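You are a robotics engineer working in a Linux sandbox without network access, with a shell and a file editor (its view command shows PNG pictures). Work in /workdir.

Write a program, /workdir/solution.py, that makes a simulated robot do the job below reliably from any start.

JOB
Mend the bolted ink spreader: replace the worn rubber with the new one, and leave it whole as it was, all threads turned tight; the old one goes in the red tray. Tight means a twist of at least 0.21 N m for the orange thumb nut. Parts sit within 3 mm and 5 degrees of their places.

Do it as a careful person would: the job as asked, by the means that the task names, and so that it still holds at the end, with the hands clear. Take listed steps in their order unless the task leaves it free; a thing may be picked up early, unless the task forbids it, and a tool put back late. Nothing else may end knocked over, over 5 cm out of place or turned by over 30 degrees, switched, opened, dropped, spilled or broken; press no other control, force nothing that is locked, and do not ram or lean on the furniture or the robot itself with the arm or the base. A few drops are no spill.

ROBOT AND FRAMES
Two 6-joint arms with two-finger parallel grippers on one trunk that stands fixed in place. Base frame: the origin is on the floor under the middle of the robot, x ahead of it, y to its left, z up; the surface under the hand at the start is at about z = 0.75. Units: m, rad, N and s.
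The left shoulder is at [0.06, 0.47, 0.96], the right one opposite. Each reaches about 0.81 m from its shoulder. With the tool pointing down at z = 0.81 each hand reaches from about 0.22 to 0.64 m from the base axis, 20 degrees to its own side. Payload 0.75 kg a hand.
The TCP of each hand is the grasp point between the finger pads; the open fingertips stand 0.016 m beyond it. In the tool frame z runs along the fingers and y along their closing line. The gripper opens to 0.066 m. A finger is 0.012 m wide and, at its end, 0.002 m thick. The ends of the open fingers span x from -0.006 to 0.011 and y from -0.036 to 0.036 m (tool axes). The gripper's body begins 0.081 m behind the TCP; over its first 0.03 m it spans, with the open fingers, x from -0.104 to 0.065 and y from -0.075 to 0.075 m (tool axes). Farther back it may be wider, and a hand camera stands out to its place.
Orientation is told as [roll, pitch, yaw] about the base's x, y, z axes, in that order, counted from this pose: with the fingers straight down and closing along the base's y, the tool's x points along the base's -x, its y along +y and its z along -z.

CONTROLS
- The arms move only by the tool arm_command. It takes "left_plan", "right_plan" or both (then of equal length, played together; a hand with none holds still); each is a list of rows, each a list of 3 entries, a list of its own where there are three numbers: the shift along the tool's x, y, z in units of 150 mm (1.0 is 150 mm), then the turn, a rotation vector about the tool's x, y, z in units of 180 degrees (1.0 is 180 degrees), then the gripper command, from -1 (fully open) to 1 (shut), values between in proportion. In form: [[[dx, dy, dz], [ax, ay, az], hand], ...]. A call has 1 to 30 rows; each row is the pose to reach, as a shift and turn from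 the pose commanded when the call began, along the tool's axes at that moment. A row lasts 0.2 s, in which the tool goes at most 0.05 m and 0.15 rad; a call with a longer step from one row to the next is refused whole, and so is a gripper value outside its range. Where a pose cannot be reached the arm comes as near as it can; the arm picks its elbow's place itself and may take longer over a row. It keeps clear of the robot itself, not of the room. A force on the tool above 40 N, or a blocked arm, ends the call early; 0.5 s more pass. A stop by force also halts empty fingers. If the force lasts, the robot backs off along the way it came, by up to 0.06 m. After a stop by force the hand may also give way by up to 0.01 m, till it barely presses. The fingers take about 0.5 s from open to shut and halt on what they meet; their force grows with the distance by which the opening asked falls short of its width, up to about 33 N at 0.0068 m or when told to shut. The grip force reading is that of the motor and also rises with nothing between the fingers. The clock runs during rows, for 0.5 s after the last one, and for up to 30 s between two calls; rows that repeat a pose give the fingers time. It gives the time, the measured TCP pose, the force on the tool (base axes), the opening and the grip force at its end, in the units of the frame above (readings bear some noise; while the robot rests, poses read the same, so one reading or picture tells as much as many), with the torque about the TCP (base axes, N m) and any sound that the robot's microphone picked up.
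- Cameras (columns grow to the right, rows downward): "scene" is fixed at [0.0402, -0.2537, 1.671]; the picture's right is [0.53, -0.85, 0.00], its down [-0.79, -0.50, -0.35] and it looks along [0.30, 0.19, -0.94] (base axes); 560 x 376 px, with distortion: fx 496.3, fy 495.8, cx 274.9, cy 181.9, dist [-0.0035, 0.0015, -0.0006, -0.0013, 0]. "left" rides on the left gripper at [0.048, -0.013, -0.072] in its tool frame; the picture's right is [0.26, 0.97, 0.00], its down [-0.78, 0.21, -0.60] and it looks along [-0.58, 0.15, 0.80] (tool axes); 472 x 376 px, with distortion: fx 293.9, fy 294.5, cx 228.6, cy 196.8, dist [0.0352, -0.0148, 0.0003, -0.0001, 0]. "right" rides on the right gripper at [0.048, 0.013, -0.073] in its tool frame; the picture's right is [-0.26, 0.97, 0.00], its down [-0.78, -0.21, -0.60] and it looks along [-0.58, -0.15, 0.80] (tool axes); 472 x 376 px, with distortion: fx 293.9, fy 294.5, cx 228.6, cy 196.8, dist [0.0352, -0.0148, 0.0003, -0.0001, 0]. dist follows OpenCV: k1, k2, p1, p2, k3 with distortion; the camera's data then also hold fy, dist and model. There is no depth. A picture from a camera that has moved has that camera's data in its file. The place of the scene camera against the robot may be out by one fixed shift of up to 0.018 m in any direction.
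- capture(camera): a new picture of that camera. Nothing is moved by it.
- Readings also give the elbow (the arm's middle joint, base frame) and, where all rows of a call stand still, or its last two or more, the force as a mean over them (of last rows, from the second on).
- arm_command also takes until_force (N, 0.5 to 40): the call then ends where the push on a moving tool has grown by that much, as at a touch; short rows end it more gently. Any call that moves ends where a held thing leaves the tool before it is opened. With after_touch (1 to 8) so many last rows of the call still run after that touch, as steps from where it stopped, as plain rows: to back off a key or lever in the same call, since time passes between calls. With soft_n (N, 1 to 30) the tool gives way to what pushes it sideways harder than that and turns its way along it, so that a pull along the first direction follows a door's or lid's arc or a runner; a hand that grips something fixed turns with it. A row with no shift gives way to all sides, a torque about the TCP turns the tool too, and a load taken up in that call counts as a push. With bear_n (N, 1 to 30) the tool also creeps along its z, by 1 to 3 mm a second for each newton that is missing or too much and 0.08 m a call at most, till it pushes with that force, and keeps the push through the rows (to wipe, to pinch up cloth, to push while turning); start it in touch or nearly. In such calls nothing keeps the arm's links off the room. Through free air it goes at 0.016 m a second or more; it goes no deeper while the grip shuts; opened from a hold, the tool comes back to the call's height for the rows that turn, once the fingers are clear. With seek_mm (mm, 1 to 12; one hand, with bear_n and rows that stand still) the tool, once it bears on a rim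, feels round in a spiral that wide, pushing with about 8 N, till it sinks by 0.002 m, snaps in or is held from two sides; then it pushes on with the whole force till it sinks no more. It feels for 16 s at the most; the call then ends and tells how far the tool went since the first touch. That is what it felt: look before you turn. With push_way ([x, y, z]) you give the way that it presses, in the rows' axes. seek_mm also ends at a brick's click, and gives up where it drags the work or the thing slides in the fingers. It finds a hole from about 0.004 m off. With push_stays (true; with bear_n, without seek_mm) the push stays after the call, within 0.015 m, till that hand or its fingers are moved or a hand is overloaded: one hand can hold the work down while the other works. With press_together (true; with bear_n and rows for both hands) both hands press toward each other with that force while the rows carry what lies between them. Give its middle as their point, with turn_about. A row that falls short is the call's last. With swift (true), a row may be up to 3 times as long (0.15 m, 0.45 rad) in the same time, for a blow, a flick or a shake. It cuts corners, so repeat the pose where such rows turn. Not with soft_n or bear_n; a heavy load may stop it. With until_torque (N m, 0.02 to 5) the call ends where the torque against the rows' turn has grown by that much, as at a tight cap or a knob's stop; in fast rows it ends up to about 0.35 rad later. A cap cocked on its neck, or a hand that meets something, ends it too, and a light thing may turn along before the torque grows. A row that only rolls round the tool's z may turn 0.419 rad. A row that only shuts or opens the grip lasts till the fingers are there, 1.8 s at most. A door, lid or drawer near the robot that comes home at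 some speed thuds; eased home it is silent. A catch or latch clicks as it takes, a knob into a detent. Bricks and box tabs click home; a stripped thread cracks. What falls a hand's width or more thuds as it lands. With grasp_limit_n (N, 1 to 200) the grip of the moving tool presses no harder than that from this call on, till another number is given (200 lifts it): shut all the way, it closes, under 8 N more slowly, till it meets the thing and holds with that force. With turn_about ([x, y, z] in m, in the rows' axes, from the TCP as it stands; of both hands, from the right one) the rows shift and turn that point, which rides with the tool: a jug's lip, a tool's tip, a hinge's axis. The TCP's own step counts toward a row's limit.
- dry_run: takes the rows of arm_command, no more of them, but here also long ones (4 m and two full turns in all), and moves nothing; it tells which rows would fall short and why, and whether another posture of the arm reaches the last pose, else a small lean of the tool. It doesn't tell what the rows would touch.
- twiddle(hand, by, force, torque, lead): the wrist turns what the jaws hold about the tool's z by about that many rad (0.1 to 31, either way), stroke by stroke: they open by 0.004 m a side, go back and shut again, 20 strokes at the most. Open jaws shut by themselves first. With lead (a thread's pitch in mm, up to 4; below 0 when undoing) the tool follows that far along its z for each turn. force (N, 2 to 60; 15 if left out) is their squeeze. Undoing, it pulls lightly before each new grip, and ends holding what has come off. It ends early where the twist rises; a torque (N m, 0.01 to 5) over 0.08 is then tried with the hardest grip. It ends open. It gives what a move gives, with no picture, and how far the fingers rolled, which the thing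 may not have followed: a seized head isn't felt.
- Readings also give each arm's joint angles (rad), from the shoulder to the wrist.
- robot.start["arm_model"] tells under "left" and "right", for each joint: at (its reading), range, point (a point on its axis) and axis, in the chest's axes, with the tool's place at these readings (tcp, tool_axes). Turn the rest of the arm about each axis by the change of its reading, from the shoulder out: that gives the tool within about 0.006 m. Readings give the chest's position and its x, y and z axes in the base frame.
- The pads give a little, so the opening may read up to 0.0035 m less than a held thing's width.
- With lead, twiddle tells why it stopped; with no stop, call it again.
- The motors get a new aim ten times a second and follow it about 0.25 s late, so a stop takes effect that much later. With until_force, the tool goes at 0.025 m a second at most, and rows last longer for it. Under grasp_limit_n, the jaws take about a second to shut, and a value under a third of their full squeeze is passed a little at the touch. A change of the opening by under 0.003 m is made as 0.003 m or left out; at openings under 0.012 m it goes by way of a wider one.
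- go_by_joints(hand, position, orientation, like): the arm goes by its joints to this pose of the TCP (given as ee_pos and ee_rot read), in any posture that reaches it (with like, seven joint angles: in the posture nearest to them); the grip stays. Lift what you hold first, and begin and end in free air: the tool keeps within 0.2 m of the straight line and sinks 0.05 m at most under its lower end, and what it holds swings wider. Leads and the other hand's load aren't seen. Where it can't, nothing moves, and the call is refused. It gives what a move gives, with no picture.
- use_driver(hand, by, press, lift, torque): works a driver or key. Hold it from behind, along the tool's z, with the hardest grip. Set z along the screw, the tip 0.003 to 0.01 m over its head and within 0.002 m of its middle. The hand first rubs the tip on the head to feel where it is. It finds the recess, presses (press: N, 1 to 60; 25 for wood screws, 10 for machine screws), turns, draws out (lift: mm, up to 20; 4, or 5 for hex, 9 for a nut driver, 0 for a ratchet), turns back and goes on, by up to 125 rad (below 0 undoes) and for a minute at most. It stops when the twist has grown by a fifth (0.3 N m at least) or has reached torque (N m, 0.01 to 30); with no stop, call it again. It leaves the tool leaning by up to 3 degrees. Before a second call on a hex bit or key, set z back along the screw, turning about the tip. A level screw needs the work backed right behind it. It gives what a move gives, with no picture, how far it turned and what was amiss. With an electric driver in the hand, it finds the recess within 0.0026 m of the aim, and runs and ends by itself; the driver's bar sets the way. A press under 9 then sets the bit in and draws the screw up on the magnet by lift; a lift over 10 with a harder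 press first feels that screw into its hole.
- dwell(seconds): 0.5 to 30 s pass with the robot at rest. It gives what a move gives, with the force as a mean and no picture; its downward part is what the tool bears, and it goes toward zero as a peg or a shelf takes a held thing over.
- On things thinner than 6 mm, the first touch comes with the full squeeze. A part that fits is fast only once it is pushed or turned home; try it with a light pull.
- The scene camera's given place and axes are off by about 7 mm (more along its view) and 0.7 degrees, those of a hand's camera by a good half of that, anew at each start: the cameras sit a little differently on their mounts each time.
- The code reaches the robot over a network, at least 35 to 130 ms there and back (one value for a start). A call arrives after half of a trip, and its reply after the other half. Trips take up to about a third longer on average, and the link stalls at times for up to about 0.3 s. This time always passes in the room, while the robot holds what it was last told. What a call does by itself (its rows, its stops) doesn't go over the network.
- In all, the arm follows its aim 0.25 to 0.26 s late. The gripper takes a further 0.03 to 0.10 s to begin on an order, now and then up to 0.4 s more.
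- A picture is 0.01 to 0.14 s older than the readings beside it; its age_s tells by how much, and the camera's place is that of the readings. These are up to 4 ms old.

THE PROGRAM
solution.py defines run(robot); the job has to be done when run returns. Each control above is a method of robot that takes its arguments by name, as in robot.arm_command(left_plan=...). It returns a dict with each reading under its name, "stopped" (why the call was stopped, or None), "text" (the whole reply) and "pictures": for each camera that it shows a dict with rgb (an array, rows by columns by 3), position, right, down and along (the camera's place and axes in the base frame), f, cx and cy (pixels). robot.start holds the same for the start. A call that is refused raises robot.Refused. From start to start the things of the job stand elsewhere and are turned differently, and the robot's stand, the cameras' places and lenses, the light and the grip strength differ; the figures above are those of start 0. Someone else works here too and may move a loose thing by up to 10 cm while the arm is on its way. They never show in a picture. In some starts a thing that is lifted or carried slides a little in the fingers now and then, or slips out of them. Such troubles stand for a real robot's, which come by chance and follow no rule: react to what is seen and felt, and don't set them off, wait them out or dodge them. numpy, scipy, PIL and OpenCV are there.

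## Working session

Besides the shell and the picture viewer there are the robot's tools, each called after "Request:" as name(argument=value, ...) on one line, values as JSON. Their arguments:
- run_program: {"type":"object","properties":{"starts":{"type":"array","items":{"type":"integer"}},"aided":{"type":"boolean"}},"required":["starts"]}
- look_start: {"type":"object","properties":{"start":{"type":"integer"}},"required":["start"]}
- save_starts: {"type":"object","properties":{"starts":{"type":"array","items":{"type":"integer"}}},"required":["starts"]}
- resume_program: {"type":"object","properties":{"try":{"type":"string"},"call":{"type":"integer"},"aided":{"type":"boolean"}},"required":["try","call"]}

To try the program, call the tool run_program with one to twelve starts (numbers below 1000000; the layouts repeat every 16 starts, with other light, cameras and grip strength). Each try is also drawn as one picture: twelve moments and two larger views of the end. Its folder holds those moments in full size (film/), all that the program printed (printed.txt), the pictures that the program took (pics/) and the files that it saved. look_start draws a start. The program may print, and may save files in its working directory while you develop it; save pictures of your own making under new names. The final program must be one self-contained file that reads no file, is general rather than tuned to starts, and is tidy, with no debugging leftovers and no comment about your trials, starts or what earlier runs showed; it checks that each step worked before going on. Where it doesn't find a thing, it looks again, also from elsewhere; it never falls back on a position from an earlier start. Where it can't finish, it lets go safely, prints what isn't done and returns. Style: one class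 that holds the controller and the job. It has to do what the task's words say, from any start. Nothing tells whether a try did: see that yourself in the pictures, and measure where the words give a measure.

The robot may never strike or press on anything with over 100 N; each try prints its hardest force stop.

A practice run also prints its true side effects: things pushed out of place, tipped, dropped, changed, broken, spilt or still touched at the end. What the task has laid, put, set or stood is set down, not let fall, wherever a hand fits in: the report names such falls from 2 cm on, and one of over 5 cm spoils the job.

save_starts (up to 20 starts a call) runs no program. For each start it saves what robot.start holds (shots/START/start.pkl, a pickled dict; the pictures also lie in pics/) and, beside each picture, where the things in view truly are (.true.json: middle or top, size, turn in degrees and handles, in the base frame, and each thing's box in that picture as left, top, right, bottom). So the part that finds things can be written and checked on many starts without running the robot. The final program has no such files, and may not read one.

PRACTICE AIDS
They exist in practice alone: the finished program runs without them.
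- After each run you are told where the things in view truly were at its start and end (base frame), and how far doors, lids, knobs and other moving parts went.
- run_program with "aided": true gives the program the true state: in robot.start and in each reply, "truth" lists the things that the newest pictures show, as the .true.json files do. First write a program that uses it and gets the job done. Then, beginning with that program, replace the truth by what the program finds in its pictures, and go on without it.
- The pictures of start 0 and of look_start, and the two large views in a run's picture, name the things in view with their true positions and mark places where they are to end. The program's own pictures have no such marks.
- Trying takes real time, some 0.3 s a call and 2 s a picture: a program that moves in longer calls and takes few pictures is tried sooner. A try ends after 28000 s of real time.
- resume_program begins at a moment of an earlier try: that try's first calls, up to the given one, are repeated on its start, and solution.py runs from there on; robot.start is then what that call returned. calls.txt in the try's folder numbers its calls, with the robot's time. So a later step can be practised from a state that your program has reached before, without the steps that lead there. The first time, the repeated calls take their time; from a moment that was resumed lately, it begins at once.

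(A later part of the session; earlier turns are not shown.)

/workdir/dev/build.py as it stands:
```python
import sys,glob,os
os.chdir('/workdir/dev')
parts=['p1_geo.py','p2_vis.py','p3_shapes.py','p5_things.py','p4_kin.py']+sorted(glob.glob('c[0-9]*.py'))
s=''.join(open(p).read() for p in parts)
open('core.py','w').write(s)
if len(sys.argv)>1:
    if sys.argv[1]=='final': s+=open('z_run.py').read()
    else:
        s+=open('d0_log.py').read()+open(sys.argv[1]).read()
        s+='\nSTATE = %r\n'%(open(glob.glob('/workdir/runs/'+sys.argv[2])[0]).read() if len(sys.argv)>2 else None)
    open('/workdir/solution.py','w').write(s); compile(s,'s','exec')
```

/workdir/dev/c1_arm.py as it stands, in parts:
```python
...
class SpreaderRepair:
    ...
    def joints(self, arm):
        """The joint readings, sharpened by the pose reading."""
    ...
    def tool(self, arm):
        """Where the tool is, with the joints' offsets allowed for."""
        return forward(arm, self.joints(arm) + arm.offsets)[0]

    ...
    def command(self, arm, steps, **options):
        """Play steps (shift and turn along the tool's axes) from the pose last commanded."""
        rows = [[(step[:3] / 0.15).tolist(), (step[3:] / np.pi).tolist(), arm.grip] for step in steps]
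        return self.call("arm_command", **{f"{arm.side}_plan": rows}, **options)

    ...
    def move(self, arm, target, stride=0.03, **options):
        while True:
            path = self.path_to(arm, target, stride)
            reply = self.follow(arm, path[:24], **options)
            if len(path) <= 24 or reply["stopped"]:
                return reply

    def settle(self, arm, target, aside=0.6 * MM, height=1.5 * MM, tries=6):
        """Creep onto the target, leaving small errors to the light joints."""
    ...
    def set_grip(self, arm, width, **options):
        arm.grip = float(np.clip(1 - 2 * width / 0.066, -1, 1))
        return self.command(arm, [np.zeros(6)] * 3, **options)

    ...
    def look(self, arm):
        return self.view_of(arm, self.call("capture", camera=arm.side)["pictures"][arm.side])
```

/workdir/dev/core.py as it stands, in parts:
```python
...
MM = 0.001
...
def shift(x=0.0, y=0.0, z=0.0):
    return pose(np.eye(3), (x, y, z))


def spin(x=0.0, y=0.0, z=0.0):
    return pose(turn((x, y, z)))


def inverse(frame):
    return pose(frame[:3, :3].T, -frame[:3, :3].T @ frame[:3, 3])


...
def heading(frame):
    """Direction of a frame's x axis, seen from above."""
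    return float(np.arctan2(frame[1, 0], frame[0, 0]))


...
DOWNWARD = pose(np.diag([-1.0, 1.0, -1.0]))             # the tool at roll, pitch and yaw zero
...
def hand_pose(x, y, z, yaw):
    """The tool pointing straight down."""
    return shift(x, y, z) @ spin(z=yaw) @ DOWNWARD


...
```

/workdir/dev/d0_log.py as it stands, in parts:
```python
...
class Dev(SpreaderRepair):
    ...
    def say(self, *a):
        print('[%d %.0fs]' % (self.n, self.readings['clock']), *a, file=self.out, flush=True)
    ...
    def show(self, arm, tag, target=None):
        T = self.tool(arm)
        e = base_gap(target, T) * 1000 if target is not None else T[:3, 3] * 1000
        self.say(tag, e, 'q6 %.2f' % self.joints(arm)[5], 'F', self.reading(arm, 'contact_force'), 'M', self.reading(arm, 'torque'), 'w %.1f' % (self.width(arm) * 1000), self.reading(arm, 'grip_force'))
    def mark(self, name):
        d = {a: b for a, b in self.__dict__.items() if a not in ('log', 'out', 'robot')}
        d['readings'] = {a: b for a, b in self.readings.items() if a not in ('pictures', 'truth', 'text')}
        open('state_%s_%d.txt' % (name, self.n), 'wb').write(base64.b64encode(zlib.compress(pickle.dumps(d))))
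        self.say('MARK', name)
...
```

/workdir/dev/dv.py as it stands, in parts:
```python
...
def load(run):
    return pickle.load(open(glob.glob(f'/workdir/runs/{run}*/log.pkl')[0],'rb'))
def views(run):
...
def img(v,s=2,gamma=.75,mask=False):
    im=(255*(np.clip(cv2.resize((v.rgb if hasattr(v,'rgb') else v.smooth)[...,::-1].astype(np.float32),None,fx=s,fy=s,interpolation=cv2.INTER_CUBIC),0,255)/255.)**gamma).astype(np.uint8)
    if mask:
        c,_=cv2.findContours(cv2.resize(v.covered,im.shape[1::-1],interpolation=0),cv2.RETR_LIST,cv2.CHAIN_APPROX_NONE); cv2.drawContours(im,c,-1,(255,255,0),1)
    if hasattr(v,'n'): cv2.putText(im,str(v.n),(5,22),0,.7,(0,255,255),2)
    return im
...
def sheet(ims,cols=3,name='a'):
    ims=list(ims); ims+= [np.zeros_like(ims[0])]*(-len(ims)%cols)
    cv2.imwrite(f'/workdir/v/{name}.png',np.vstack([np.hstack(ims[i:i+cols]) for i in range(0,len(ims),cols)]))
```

View /workdir/v/a.png

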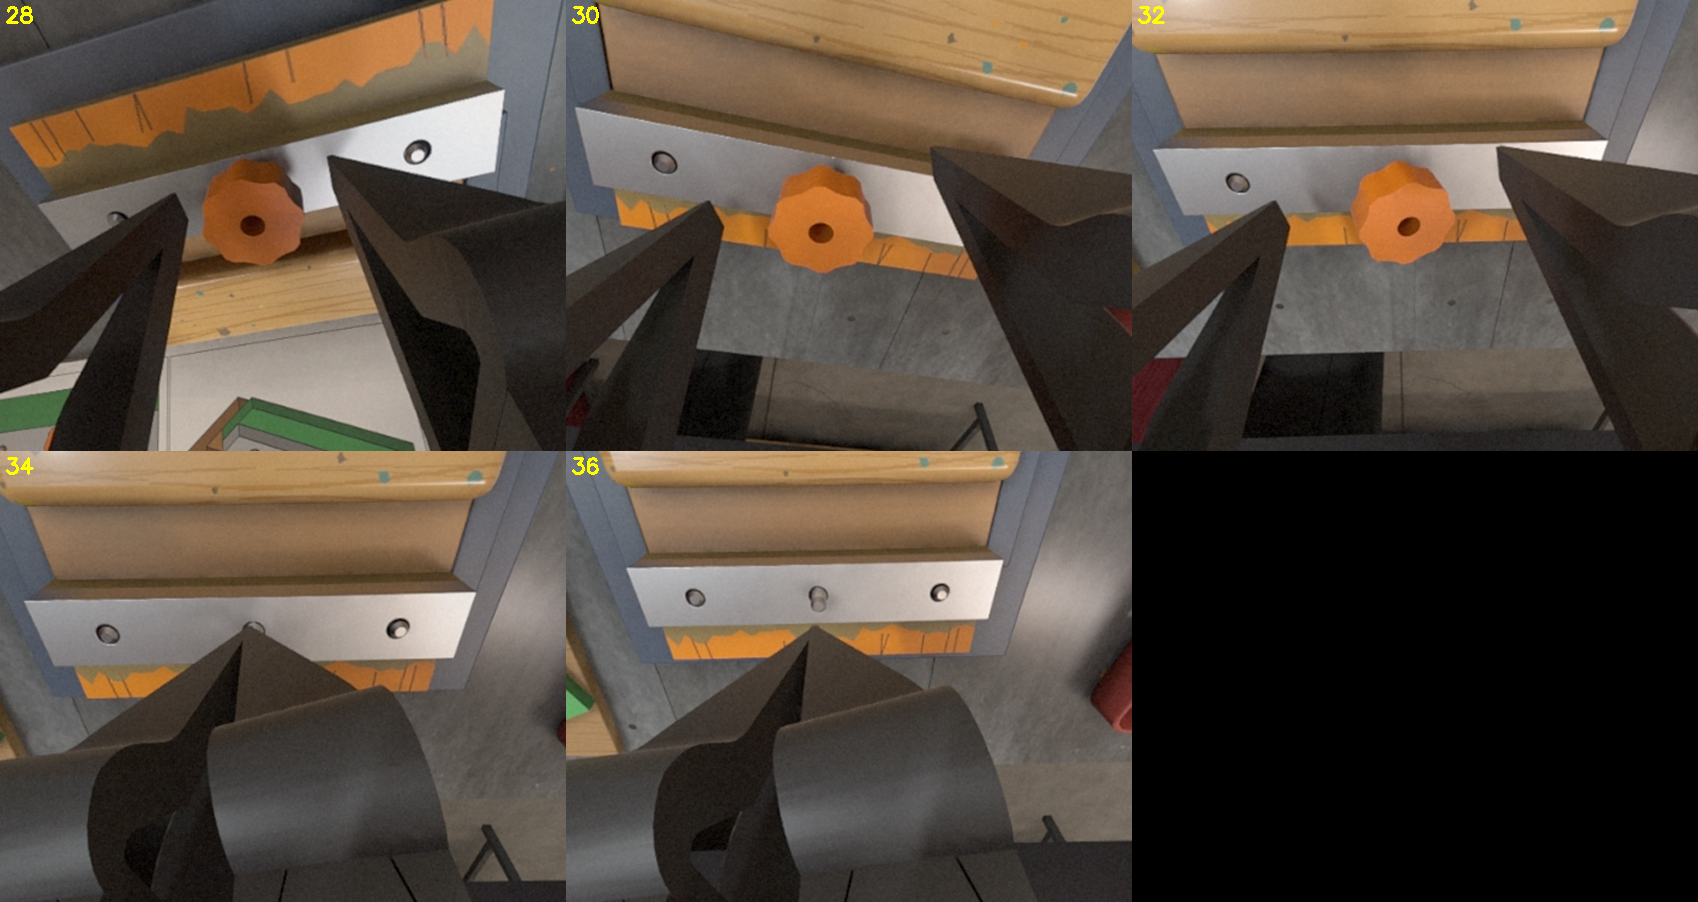

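View /workdir/runs/008_start0/film.png

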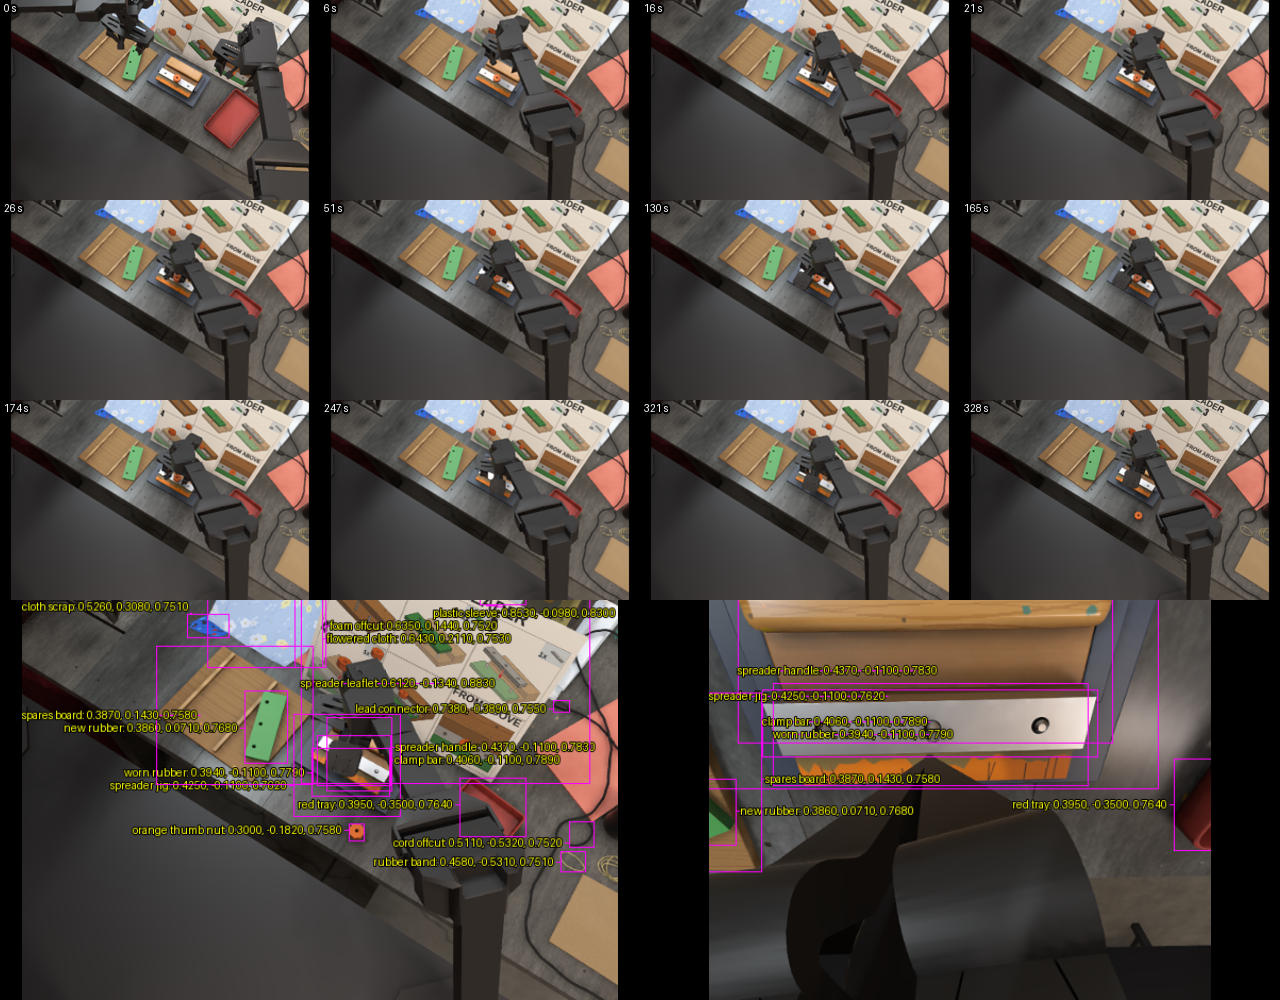

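```bash
cd /workdir/dev
cat >> c1_arm.py <<'E'

    def roll(self, arm, angle, pace=0.41, **options):
        """Turn the wrist alone."""
        count = int(np.ceil(abs(angle) / pace))
        return self.command(arm, [np.r_[np.zeros(5), angle * (i + 1) / count] for i in range(count)], **options)
E
cat > e8.py <<'E'
def nut(x, arm):
    v = x.look(arm)
    x.say('   truth', [(t['name'][:8], t['centre'], t['yaw'], t['tilt']) for t in x.readings['truth'] if 'nut' in t['name'] or 'handle' in t['name']])
def experiment(x):
    arm = x.arms['right']; J = x.J; turns = 0
    for i in range(11):
        x.set_grip(arm, .038)
        x.roll(arm, 2.75 - x.joints(arm)[5])
        T = x.tool(arm); T = J @ shift(0, 0, .063 + turns * MM) @ spin(z=heading(inverse(J) @ T @ DOWNWARD)) @ DOWNWARD
        x.show(arm, 'back', T)
        x.settle(arm, T, 1 * MM); x.show(arm, 'settled', T)
        x.set_grip(arm, 0, grasp_limit_n=200 if i == 0 else 15); x.show(arm, 'shut', T)
        q = x.joints(arm)[5]
        if i == 0:
            for k in range(8):
                x.roll(arm, -.04); x.show(arm, 'break', T)
        x.roll(arm, -2.75 - x.joints(arm)[5]); turns += (q - x.joints(arm)[5]) / 2 / np.pi
        x.show(arm, 'rolled %.2f' % turns, T)
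        if i in (0, 3, 6): nut(x, arm)
        if turns > 6.5:
            x.mark('t%d' % i)
            T = x.tool(arm)
            x.move(arm, shift(z=.006) @ T); x.show(arm, 'pull', T); nut(x, arm)
            H = [t for t in x.readings['truth'] if 'clamp' in t['name']][0]
            if H['centre'][2] < .7905: break
            x.move(arm, T); x.show(arm, 'down', T)
    x.move(arm, shift(z=.02) @ T); nut(x, arm); x.mark('off')
E
python3 build.py e8.py '007*/state_atnut*'
```

```text
(no output)
```

Request:
resume_program(try="007_start0", call=13, aided=true)

```text
start 0: the program ran to its end; ended at 118 s after 52 calls; force stops 0; side effects: sq nut is still touched; picture: runs/009_start0/film.png
truly, at the start (base frame, m): new rubber middle [0.386, 0.071, 0.768], turned 19.0 degrees; clamp bar middle [0.405, -0.11, 0.789], turned -90.0 degrees; orange thumb nut middle [0.405, -0.11, 0.802], turned -90.0 degrees; worn rubber middle [0.394, -0.11, 0.779], turned -90.0 degrees; red tray top [0.395, -0.35, 0.754], turned -100.0 degrees; spares board middle [0.387, 0.143, 0.758], turned -95.0 degrees; red tray middle [0.395, -0.35, 0.764], turned -100.0 degrees; spreader handle middle [0.436, -0.11, 0.783], turned -90.0 degrees; spreader jig middle [0.425, -0.11, 0.762], turned -90.0 degrees; spreader leaflet middle [0.612, -0.134, 0.883], turned -90.0 degrees; rubber band middle [0.458, -0.531, 0.751], turned -90.0 degrees; cord offcut middle [0.511, -0.532, 0.752]; foam offcut middle [0.635, 0.144, 0.752], its own corners [[0.558, 0.225, 0.752], [0.545, 0.082, 0.752], [0.709, 0.087, 0.752], [0.726, 0.184, 0.752]], 100% lying open; jar lid middle [0.564, -0.576, 0.813], turned -90.0 degrees; flowered cloth middle [0.643, 0.211, 0.753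], its own corners [[0.535, 0.325, 0.753], [0.525, 0.122, 0.751], [0.739, 0.18, 0.756], [0.715, 0.272, 0.752]], 100% lying open; pigment jar middle [0.564, -0.576, 0.784], turned -90.0 degrees
truly, at the end (base frame, m): new rubber middle [0.386, 0.071, 0.768], turned 19.0 degrees; clamp bar middle [0.404, -0.11, 0.789], turned -90.0 degrees; orange thumb nut middle [0.404, -0.109, 0.827], turned -90.0 degrees; worn rubber middle [0.393, -0.11, 0.779], turned -90.0 degrees; spreader handle middle [0.435, -0.11, 0.783], turned -90.0 degrees; spreader jig middle [0.425, -0.11, 0.762], turned -90.0 degrees; spreader leaflet middle [0.612, -0.134, 0.883], turned -90.0 degrees; red tray middle [0.395, -0.35, 0.764], turned -100.0 degrees; spares board middle [0.387, 0.143, 0.758], turned -95.0 degrees; cloth scrap middle [0.526, 0.308, 0.751], its own corners [[0.499, 0.354, 0.751], [0.504, 0.291, 0.751], [0.543, 0.264, 0.751], [0.563, 0.324, 0.751]], 100% lying open; foam offcut middle [0.635, 0.144, 0.752], its own corners [[0.558, 0.225, 0.752], [0.545, 0.082, 0.752], [0.709, 0.087, 0.752], [0.726, 0.184, 0.752]], 100% lying open; flowered cloth middle [0.643, 0.211, 0.753], its own corners [[0.535, 0.325, 0.753], [0.525, 0.122, 0.751], [0.739, 0.18, 0.756], [0.715, 0.272, 0.752]], 100% lying open; rubber band middle [0.458, -0.531, 0.751], turned -90.0 degrees; lead connector middle [0.738, -0.389, 0.755], turned 95.0 degrees; cord offcut middle [0.511, -0.532, 0.752]; plastic sleeve middle [0.853, -0.098, 0.83], its own corners [[0.83, 0.027, 0.83], [0.831, -0.223, 0.83], [0.875, -0.223, 0.83], [0.874, 0.027, 0.83]], 100% lying open
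```

```bash
cd /workdir; cat runs/009*/dev.txt
```

```text
[15 28s] back [-0.8  -0.31 -1.05  0.95  0.34  0.  ] q6 2.75 F [ 0.4 -0.7  0.5] M [ 0.03 -0.01 -0.01] w 38.0 0.0
[15 28s] settled [-0.8  -0.31 -1.05  0.95  0.34  0.  ] q6 2.75 F [ 0.4 -0.7  0.5] M [ 0.03 -0.01 -0.01] w 38.0 0.0
[16 29s] shut [-0.49 -0.4  -0.99  0.79 -0.89 -4.82] q6 2.75 F [2.2 0.7 1.9] M [-0.21  0.25 -0.01] w 25.0 32.9
[17 30s] break [-0.53 -0.58 -0.78  2.48  0.99 19.88] q6 2.72 F [ 0.  -1.5 -0.3] M [-0.04 -0.21 -0.09] w 25.0 32.8
[18 31s] break [-0.35 -0.63 -0.74  1.55 -0.47 55.98] q6 2.69 F [-0.1  1.1  0.5] M [ 0.    0.18 -0.15] w 25.0 32.9
[19 32s] break [-0.09 -0.66 -0.65  1.44 -1.59 96.63] q6 2.65 F [1.9 2.4 2. ] M [-0.03  0.3  -0.12] w 25.0 33.1
[20 32s] break [ -0.24  -0.69  -0.71   1.62  -0.72 136.35] q6 2.61 F [ 0.3 -0.2  0.1] M [ 0.19 -0.04 -0.12] w 25.0 33.0
[21 33s] break [ -0.13  -0.77  -0.72   0.45  -1.79 179.92] q6 2.57 F [2.3 2.2 1.4] M [ 0.02  0.26 -0.04] w 25.0 33.1
[22 34s] break [  0.03  -0.97  -0.66   2.56  -0.04 221.84] q6 2.52 F [-1.6 -1.6  0.4] M [ 0.06 -0.2  -0.06] w 25.0 33.0
[23 34s] break [  0.31  -1.08  -0.6    1.91  -1.23 250.13] q6 2.49 F [0.3 0.8 0.2] M [ 0.06  0.17 -0.06] w 25.0 33.4
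[24 35s] break [  0.14  -1.1   -0.68   0.45  -1.58 288.85] q6 2.46 F [-0.4 -0.3  0. ] M [ 0.07  0.18 -0.11] w 25.0 32.5
[25 38s] rolled 0.88 [  -0.55   -0.42    0.11   -0.04    1.8  -777.93] q6 -2.76 F [-2.6 -1.9  1.4] M [ 0.31 -0.03 -0.05] w 25.0 33.5
[26 38s]    truth [('orange t', [0.405, -0.11, 0.803], -134.0, 0), ('spreader', [0.436, -0.11, 0.783], -89.0, 0)]
[28 43s] back [ 0.28 -0.03 -0.84  3.14 -2.92 -0.  ] q6 2.74 F [1.  0.5 0.3] M [-0.03  0.07  0.01] w 38.0 0.0
[28 43s] settled [ 0.28 -0.03 -0.84  3.14 -2.92 -0.  ] q6 2.74 F [1.  0.5 0.3] M [-0.03  0.07  0.01] w 38.0 0.0
[29 45s] shut [ 0.35 -0.15 -0.85  2.87 -3.03 -3.51] q6 2.74 F [0.8 0.4 0.8] M [-0.08 -0.16 -0.01] w 25.4 12.7
[30 48s] rolled 1.75 [   0.11   -0.21   -0.42    2.33   -0.96 -804.2 ] q6 -2.74 F [-2.9 -2.5  3.2] M [ 0.21 -0.02 -0.03] w 25.4 12.6
[32 53s] back [ 0.23 -0.28 -1.29  1.57 -1.99 -0.  ] q6 2.75 F [ 0.7  0.1 -0.1] M [-0.08  0.04 -0.01] w 38.4 0.1
[32 53s] settled [ 0.23 -0.28 -1.29  1.57 -1.99 -0.  ] q6 2.75 F [ 0.7  0.1 -0.1] M [-0.08  0.04 -0.01] w 38.4 0.1
[33 55s] shut [ 0.14 -0.01 -1.23  2.61 -1.74 -1.66] q6 2.75 F [0.3 0.  0.4] M [-0.08 -0.14  0.02] w 25.4 13.1
[34 58s] rolled 2.62 [   0.37   -0.1    -0.42    4.47    0.   -804.13] q6 -2.73 F [-1.8 -1.2  5.3] M [ 0.13  0.12 -0.02] w 25.4 12.2
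[36 63s] back [ 0.35  0.05 -1.41  3.78 -2.41 -0.  ] q6 2.74 F [-1.2 -1.6  0.4] M [-0.01 -0.03 -0.01] w 38.4 0.1
[36 63s] settled [ 0.35  0.05 -1.41  3.78 -2.41 -0.  ] q6 2.74 F [-1.2 -1.6  0.4] M [-0.01 -0.03 -0.01] w 38.4 0.1
[37 65s] shut [ 0.32  0.08 -1.41  3.68 -2.54 -3.37] q6 2.74 F [-0.4 -0.4  0.5] M [-0.01 -0.04  0.1 ] w 25.4 12.3
[38 68s] rolled 3.49 [   0.5     0.01   -0.98    4.8    -1.5  -813.1 ] q6 -2.73 F [-0.6 -1.   5.5] M [ 0.16  0.16 -0.05] w 25.2 16.3
[39 68s]    truth [('orange t', [0.405, -0.11, 0.805], 89.0, 0), ('spreader', [0.436, -0.11, 0.783], -89.0, 0)]
[41 73s] back [ 0.45 -0.12 -2.4   3.48 -3.63 -0.  ] q6 2.74 F [-0.7 -0.8  0.7] M [ 0.   -0.08  0.04] w 38.2 0.0
[44 77s] settled [ 0.5  -0.32 -0.92  0.36 -1.14 -2.05] q6 2.74 F [ 0.2 -0.5 -0.4] M [ 0.   -0.05  0.  ] w 38.2 0.1
[45 79s] shut [ 0.33 -0.31 -0.63  0.68 -0.9  -2.1 ] q6 2.74 F [0.6 1.6 0. ] M [-0.07 -0.01 -0.01] w 25.6 13.0
[46 83s] rolled 4.37 [  -0.01   -0.24    0.02   -1.28    0.18 -800.08] q6 -2.74 F [-3.2 -2.3 -0.4] M [ 0.12  0.02 -0.06] w 25.4 16.0
[48 88s] back [ 0.81  0.28 -0.1  -0.9  -2.99 -0.  ] q6 2.74 F [-0.5 -0.5 -0.4] M [-0.02 -0.03  0.  ] w 38.4 0.1
[48 88s] settled [ 0.81  0.28 -0.1  -0.9  -2.99 -0.  ] q6 2.74 F [-0.5 -0.5 -0.4] M [-0.02 -0.03  0.  ] w 38.4 0.1
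[49 89s] shut [ 0.96  1.26 -0.    3.25 -4.3  -7.79] q6 2.75 F [-0.5 -0.7  1.1] M [ 0.   -0.07  0.05] w 25.4 16.2
[50 93s] rolled 5.24 [   1.59    0.91    0.64    4.21   -3.39 -801.42] q6 -2.74 F [ 0.8  0.1 -0.3] M [ 0.13  0.15 -0.03] w 25.4 16.7
[52 98s] back [ 1.37  0.52 -0.35  0.92 -4.38 -0.  ] q6 2.75 F [ 1.   0.5 -1.1] M [ 0.01  0.06 -0.03] w 38.4 0.0
[53 99s] settled [ 0.58  0.06 -0.21 -2.04 -0.94 -3.46] q6 2.75 F [ 2.   1.9 -0.5] M [-0.14  0.02  0.02] w 38.4 0.0
[54 101s] shut [ 0.72  0.89 -0.47  1.82 -2.58 -3.66] q6 2.75 F [ 1.7 -0.2  0. ] M [-0.01 -0.05  0.06] w 25.4 13.2
[55 104s] rolled 6.12 [   0.51    0.42    0.12    0.89    0.05 -786.57] q6 -2.75 F [1.9 1.3 0.5] M [-0.11  0.04  0.03] w 25.4 12.8
[56 104s]    truth [('orange t', [0.405, -0.11, 0.808], -46.0, 0), ('spreader', [0.436, -0.11, 0.783], -90.0, 0)]
[58 109s] back [ 0.67  0.8  -1.17  1.75 -2.62 -0.  ] q6 2.74 F [1.2 0.4 0.3] M [ 0.04 -0.04 -0.05] w 38.4 0.0
[59 110s] settled [-0.51 -0.11 -0.99 -1.84  2.83 -6.45] q6 2.75 F [-1.3  0.3 -0.2] M [ 0.07 -0.12  0.02] w 38.4 0.1
[60 112s] shut [-0.46 -0.32 -0.82 -3.79  3.25 -8.66] q6 2.75 F [-1.2 -0.8 -0.4] M [ 0.14 -0.05 -0.02] w 25.4 12.2
[61 115s] rolled 6.99 [  -0.67    0.34   -0.82   -2.92    1.07 -792.97] q6 -2.75 F [-1.2 -1.  -0.3] M [ 0.03 -0.01  0.  ] w 25.4 12.4
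[61 115s] MARK t7
[62 117s] pull [-1.02 -1.39  2.21 -5.8   5.55  2.67] q6 -2.75 F [-0.9 -0.3 -1.6] M [ 0.1  -0.11 -0.03] w 25.4 12.2
[63 117s]    truth [('orange t', [0.404, -0.111, 0.81], -90.0, 1), ('spreader', [0.435, -0.11, 0.783], -90.0, 0)]
[65 118s]    truth [('orange t', [0.404, -0.109, 0.827], -90.0, 0), ('spreader', [0.435, -0.11, 0.783], -90.0, 0)]
[65 118s] MARK off
```

```bash
cd /workdir/dev
cat > e9.py <<'E'
def truth(x, *names):
    x.say('   truth', [(t['name'][:8], t['centre'], t['yaw'], t['tilt']) for t in x.readings['truth'] if 'centre' in t and any(n in t['name'] for n in names)])
def go(x, arm, T, tag, stride=.03, **k):
    x.move(arm, T, stride); x.settle(arm, T, **k); x.show(arm, tag, T)
def experiment(x):
    arm = x.arms['right']; J = x.J
    at = lambda a, b, c, yaw: J @ hand_pose(a * MM, b * MM, c * MM, yaw)
    h = np.pi / 2
    x.roll(arm, -h * 0 + 2.0)
    x.move(arm, at(-100, -75, 85, h)); x.look(arm)
    go(x, arm, at(-100, -75, 19, h), 'nut down', .015, aside=2 * MM)
    x.set_grip(arm, .04); x.look(arm); truth(x, 'nut')
    x.move(arm, at(-100, -75, 90, h)); x.look(arm)
    x.move(arm, at(0, -10, 90, h)); x.look(arm)
    go(x, arm, at(0, 0, 52, h), 'at bar', .012); x.look(arm)
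    x.set_grip(arm, 0, grasp_limit_n=200); x.show(arm, 'shut'); x.look(arm); truth(x, 'bar', 'handle', 'worn')
    T = at(0, 0, 82, h); x.move(arm, T, .005); x.show(arm, 'lifted', T); x.look(arm); truth(x, 'bar', 'handle', 'worn')
    x.move(arm, at(-35, 0, 85, h)); x.look(arm)
    x.move(arm, at(-100, 25, 82, h))
    go(x, arm, at(-100, 25, 18, h), 'bar down', .015, aside=2 * MM)
    x.set_grip(arm, .036); x.look(arm); truth(x, 'bar')
    x.move(arm, at(-100, 15, 90, h)); x.look(arm)
    x.set_grip(arm, .062)
    x.move(arm, at(-11, -10, 85, h)); x.look(arm)
    go(x, arm, at(-11, 0, 43, h), 'at rubber', .012); x.look(arm)
    x.set_grip(arm, 0); x.show(arm, 'shut'); x.look(arm); truth(x, 'handle', 'worn')
    T = at(-11, 0, 80, h); x.move(arm, T, .005); x.show(arm, 'lifted', T); x.look(arm); truth(x, 'handle', 'worn')
    x.mark('rubberup')
    x.move(arm, at(-55, 0, 85, h)); x.look(arm)
    x.move(arm, at(-100, 25, 80, h)); x.look(arm)
    go(x, arm, at(-100, 25, 28, h), 'rubber down', .015, aside=2 * MM)
    x.set_grip(arm, .062); x.look(arm); truth(x, 'bar', 'worn')
    x.move(arm, at(-100, 15, 100, h)); x.look(arm); x.set_grip(arm, .066)
    x.mark('bare')
    for p in ((0, -10, 85, h), (10, -40, 130, h), (0, 0, 90, 0), (30, 0, 150, 0), (-50, 0, 80, 0), (0, 10, 85, -h), (20, 50, 120, -h), (0, 0, 100, 2.9)):
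        x.move(arm, at(*p)); x.look(arm)
    truth(x, 'handle', 'jig')
E
python3 build.py e9.py '009*/state_off*'
```

```text
(no output)
```

Request:
resume_program(try="009_start0", call=65, aided=true)

```text
start 0: the program ran to its end; ended at 213 s after 75 calls; force stops 0; side effects: none; picture: runs/010_start0/film.png
truly, at the start (base frame, m): new rubber middle [0.386, 0.071, 0.768], turned 19.0 degrees; clamp bar middle [0.405, -0.11, 0.789], turned -90.0 degrees; orange thumb nut middle [0.405, -0.11, 0.802], turned -90.0 degrees; worn rubber middle [0.394, -0.11, 0.779], turned -90.0 degrees; red tray top [0.395, -0.35, 0.754], turned -100.0 degrees; spares board middle [0.387, 0.143, 0.758], turned -95.0 degrees; red tray middle [0.395, -0.35, 0.764], turned -100.0 degrees; spreader handle middle [0.436, -0.11, 0.783], turned -90.0 degrees; spreader jig middle [0.425, -0.11, 0.762], turned -90.0 degrees; spreader leaflet middle [0.612, -0.134, 0.883], turned -90.0 degrees; rubber band middle [0.458, -0.531, 0.751], turned -90.0 degrees; cord offcut middle [0.511, -0.532, 0.752]; foam offcut middle [0.635, 0.144, 0.752], its own corners [[0.558, 0.225, 0.752], [0.545, 0.082, 0.752], [0.709, 0.087, 0.752], [0.726, 0.184, 0.752]], 100% lying open; jar lid middle [0.564, -0.576, 0.813], turned -90.0 degrees; flowered cloth middle [0.643, 0.211, 0.753], its own corners [[0.535, 0.325, 0.753], [0.525, 0.122, 0.751], [0.739, 0.18, 0.756], [0.715, 0.272, 0.752]], 100% lying open; pigment jar middle [0.564, -0.576, 0.784], turned -90.0 degrees
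truly, at the end (base frame, m): new rubber middle [0.386, 0.071, 0.768], turned 19.0 degrees; orange thumb nut middle [0.303, -0.185, 0.758], turned 155.0 degrees; worn rubber middle [0.306, -0.085, 0.764], turned -93.0 degrees; spreader handle middle [0.436, -0.111, 0.783], turned -90.0 degrees; spreader jig middle [0.425, -0.11, 0.762], turned -90.0 degrees; spreader leaflet middle [0.612, -0.134, 0.883], turned -90.0 degrees; red tray middle [0.395, -0.35, 0.764], turned -100.0 degrees; spares board middle [0.387, 0.143, 0.758], turned -95.0 degrees; cloth scrap middle [0.526, 0.308, 0.751], its own corners [[0.499, 0.354, 0.751], [0.504, 0.291, 0.751], [0.543, 0.264, 0.751], [0.563, 0.324, 0.751]], 100% lying open; foam offcut middle [0.635, 0.144, 0.752], its own corners [[0.558, 0.225, 0.752], [0.545, 0.082, 0.752], [0.709, 0.087, 0.752], [0.726, 0.184, 0.752]], 100% lying open; flowered cloth middle [0.643, 0.211, 0.753], its own corners [[0.535, 0.325, 0.753], [0.525, 0.122, 0.751], [0.739, 0.18, 0.756], [0.715, 0.272, 0.752]], 100% lying open; rubber band middle [0.458, -0.531, 0.751], turned -90.0 degrees; lead connector middle [0.738, -0.389, 0.755], turned 95.0 degrees; plastic sleeve middle [0.853, -0.098, 0.83], its own corners [[0.83, 0.027, 0.83], [0.831, -0.223, 0.83], [0.875, -0.223, 0.83], [0.874, 0.027, 0.83]], 100% lying open; cord offcut middle [0.511, -0.532, 0.752]
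```

```bash
cd /workdir; cat runs/010*/dev.txt
```

```text
[69 124s] nut down [-0.2   0.41  1.14  1.98 -1.46 -1.55] q6 -0.67 F [ 0.5  1.9 -1.4] M [-0.04 -0.01  0.02] w 25.4 12.3
[71 126s]    truth [('orange t', [0.303, -0.185, 0.758], 155.0, 0)]
[80 137s] at bar [-0.02 -0.15  0.4  -1.04  1.6   0.96] q6 -0.74 F [-1.1 -0.8 -0.4] M [ 0.04 -0.1   0.01] w 40.3 0.1
[82 138s] shut [ 399.83 -110.98  802.81] q6 -0.74 F [-1.4 -1.2 -0.3] M [-0.03  0.01  0.02] w 23.3 33.0
[83 138s]    truth [('clamp ba', [0.405, -0.11, 0.789], -90.0, 0), ('worn rub', [0.394, -0.11, 0.779], -90.0, 0), ('spreader', [0.436, -0.11, 0.783], -90.0, 0)]
[84 141s] lifted [-0.37 -1.12 -7.03 -8.15  7.98  0.89] q6 -0.74 F [ 2.7  3.  -2.3] M [-0.01  0.11 -0.03] w 23.3 32.9
[85 141s]    truth [('clamp ba', [0.404, -0.111, 0.812], -90.0, 1), ('worn rub', [0.393, -0.111, 0.779], -90.0, 0), ('spreader', [0.435, -0.111, 0.783], -90.0, 0)]
[90 148s] bar down [ 1.73 -0.98  0.62 -0.87 -1.69 -3.08] q6 -0.54 F [-0.3 -0.9  4. ] M [-0.22  0.19 -0.05] w 23.3 33.5
[92 149s]    truth [('clamp ba', [0.307, -0.086, 0.755], -90.0, 0)]
[102 162s] at rubber [ 0.02  0.01 -0.65  1.   -0.63  2.17] q6 -0.72 F [ 0.7  0.6 -0.7] M [ 0.06 -0.08  0.02] w 62.4 0.0
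[104 163s] shut [ 388.46 -111.38  792.8 ] q6 -0.72 F [ 1.8  1.2 -1.2] M [-0.07  0.08 -0.02] w 43.5 32.9
[105 163s]    truth [('worn rub', [0.393, -0.112, 0.78], -90.0, 0), ('spreader', [0.435, -0.111, 0.783], -90.0, 0)]
[106 166s] lifted [ -1.33  -2.65  -5.26 -13.61   8.74  -1.67] q6 -0.72 F [-1.  -0.5 -2. ] M [ 0.11 -0.09  0.02] w 43.5 32.7
[107 166s]    truth [('worn rub', [0.392, -0.114, 0.812], -90.0, 1), ('spreader', [0.436, -0.111, 0.783], -90.0, 0)]
[107 166s] MARK rubberup
[118 180s] rubber down [ 2.32  1.84  5.11 15.45 -8.88 -3.32] q6 -0.54 F [ 1.6 -1.3 27.5] M [-0.18  0.15  0.03] w 43.5 33.2
[120 182s]    truth [('clamp ba', [0.307, -0.085, 0.755], -90.0, 0), ('worn rub', [0.308, -0.084, 0.764], -90.0, 0)]
[123 185s] MARK bare
[140 213s]    truth [('spreader', [0.436, -0.111, 0.783], -90.0, 0), ('spreader', [0.425, -0.11, 0.762], -90.0, 0)]
```

```bash
cd /workdir/dev; python3 -c "
from dv import *
V=views('010'); K=list(V); print(K)
sheet([img(V[n],1) for n in K[:12]],4,'a')
sheet([img(V[n],1) for n in K[12:]],4,'b')
for n,c,k,r in load('010'):
    if 108<n<122 and c=='arm_command': print(n,r['right_ee_pos'],r['right_ee_rot'],r['right_contact_force'],r['right_grip_width'],r['stopped'])
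"
```

```text
[68, 71, 73, 75, 81, 83, 85, 87, 92, 94, 97, 103, 105, 107, 109, 111, 120, 122, 125, 127, 129, 131, 133, 135, 137, 140]
110 [0.2993, -0.0779, 0.8301] [-0.007, -0.023, 1.545] [0.7, 1.7, -0.5] 0.0435 None
112 [0.3041, -0.0777, 0.7839] [-0.01, -0.033, 1.541] [-1.0, -2.2, 8.1] 0.0435 None
113 [0.3042, -0.0776, 0.7838] [-0.008, -0.038, 1.541] [-1.3, -0.9, 12.6] 0.0435 None
114 [0.304, -0.0775, 0.7838] [-0.016, -0.042, 1.541] [0.6, -0.8, 15.8] 0.0435 None
115 [0.304, -0.0774, 0.7837] [-0.016, -0.044, 1.541] [0.9, -1.3, 17.4] 0.0435 None
116 [0.3039, -0.0774, 0.7837] [-0.015, -0.046, 1.541] [0.1, -1.1, 20.8] 0.0435 None
117 [0.304, -0.0774, 0.7836] [-0.014, -0.044, 1.539] [-0.2, -0.8, 25.0] 0.0435 None
118 [0.3039, -0.0773, 0.7835] [-0.014, -0.044, 1.539] [1.6, -1.3, 27.5] 0.0435 None
119 [0.3041, -0.0775, 0.7839] [-0.014, -0.042, 1.539] [-0.3, -1.3, 0.4] 0.0615 None
121 [0.29, -0.0993, 0.8231] [-0.007, -0.033, 1.539] [1.6, 0.9, 0.1] 0.0615 None
```

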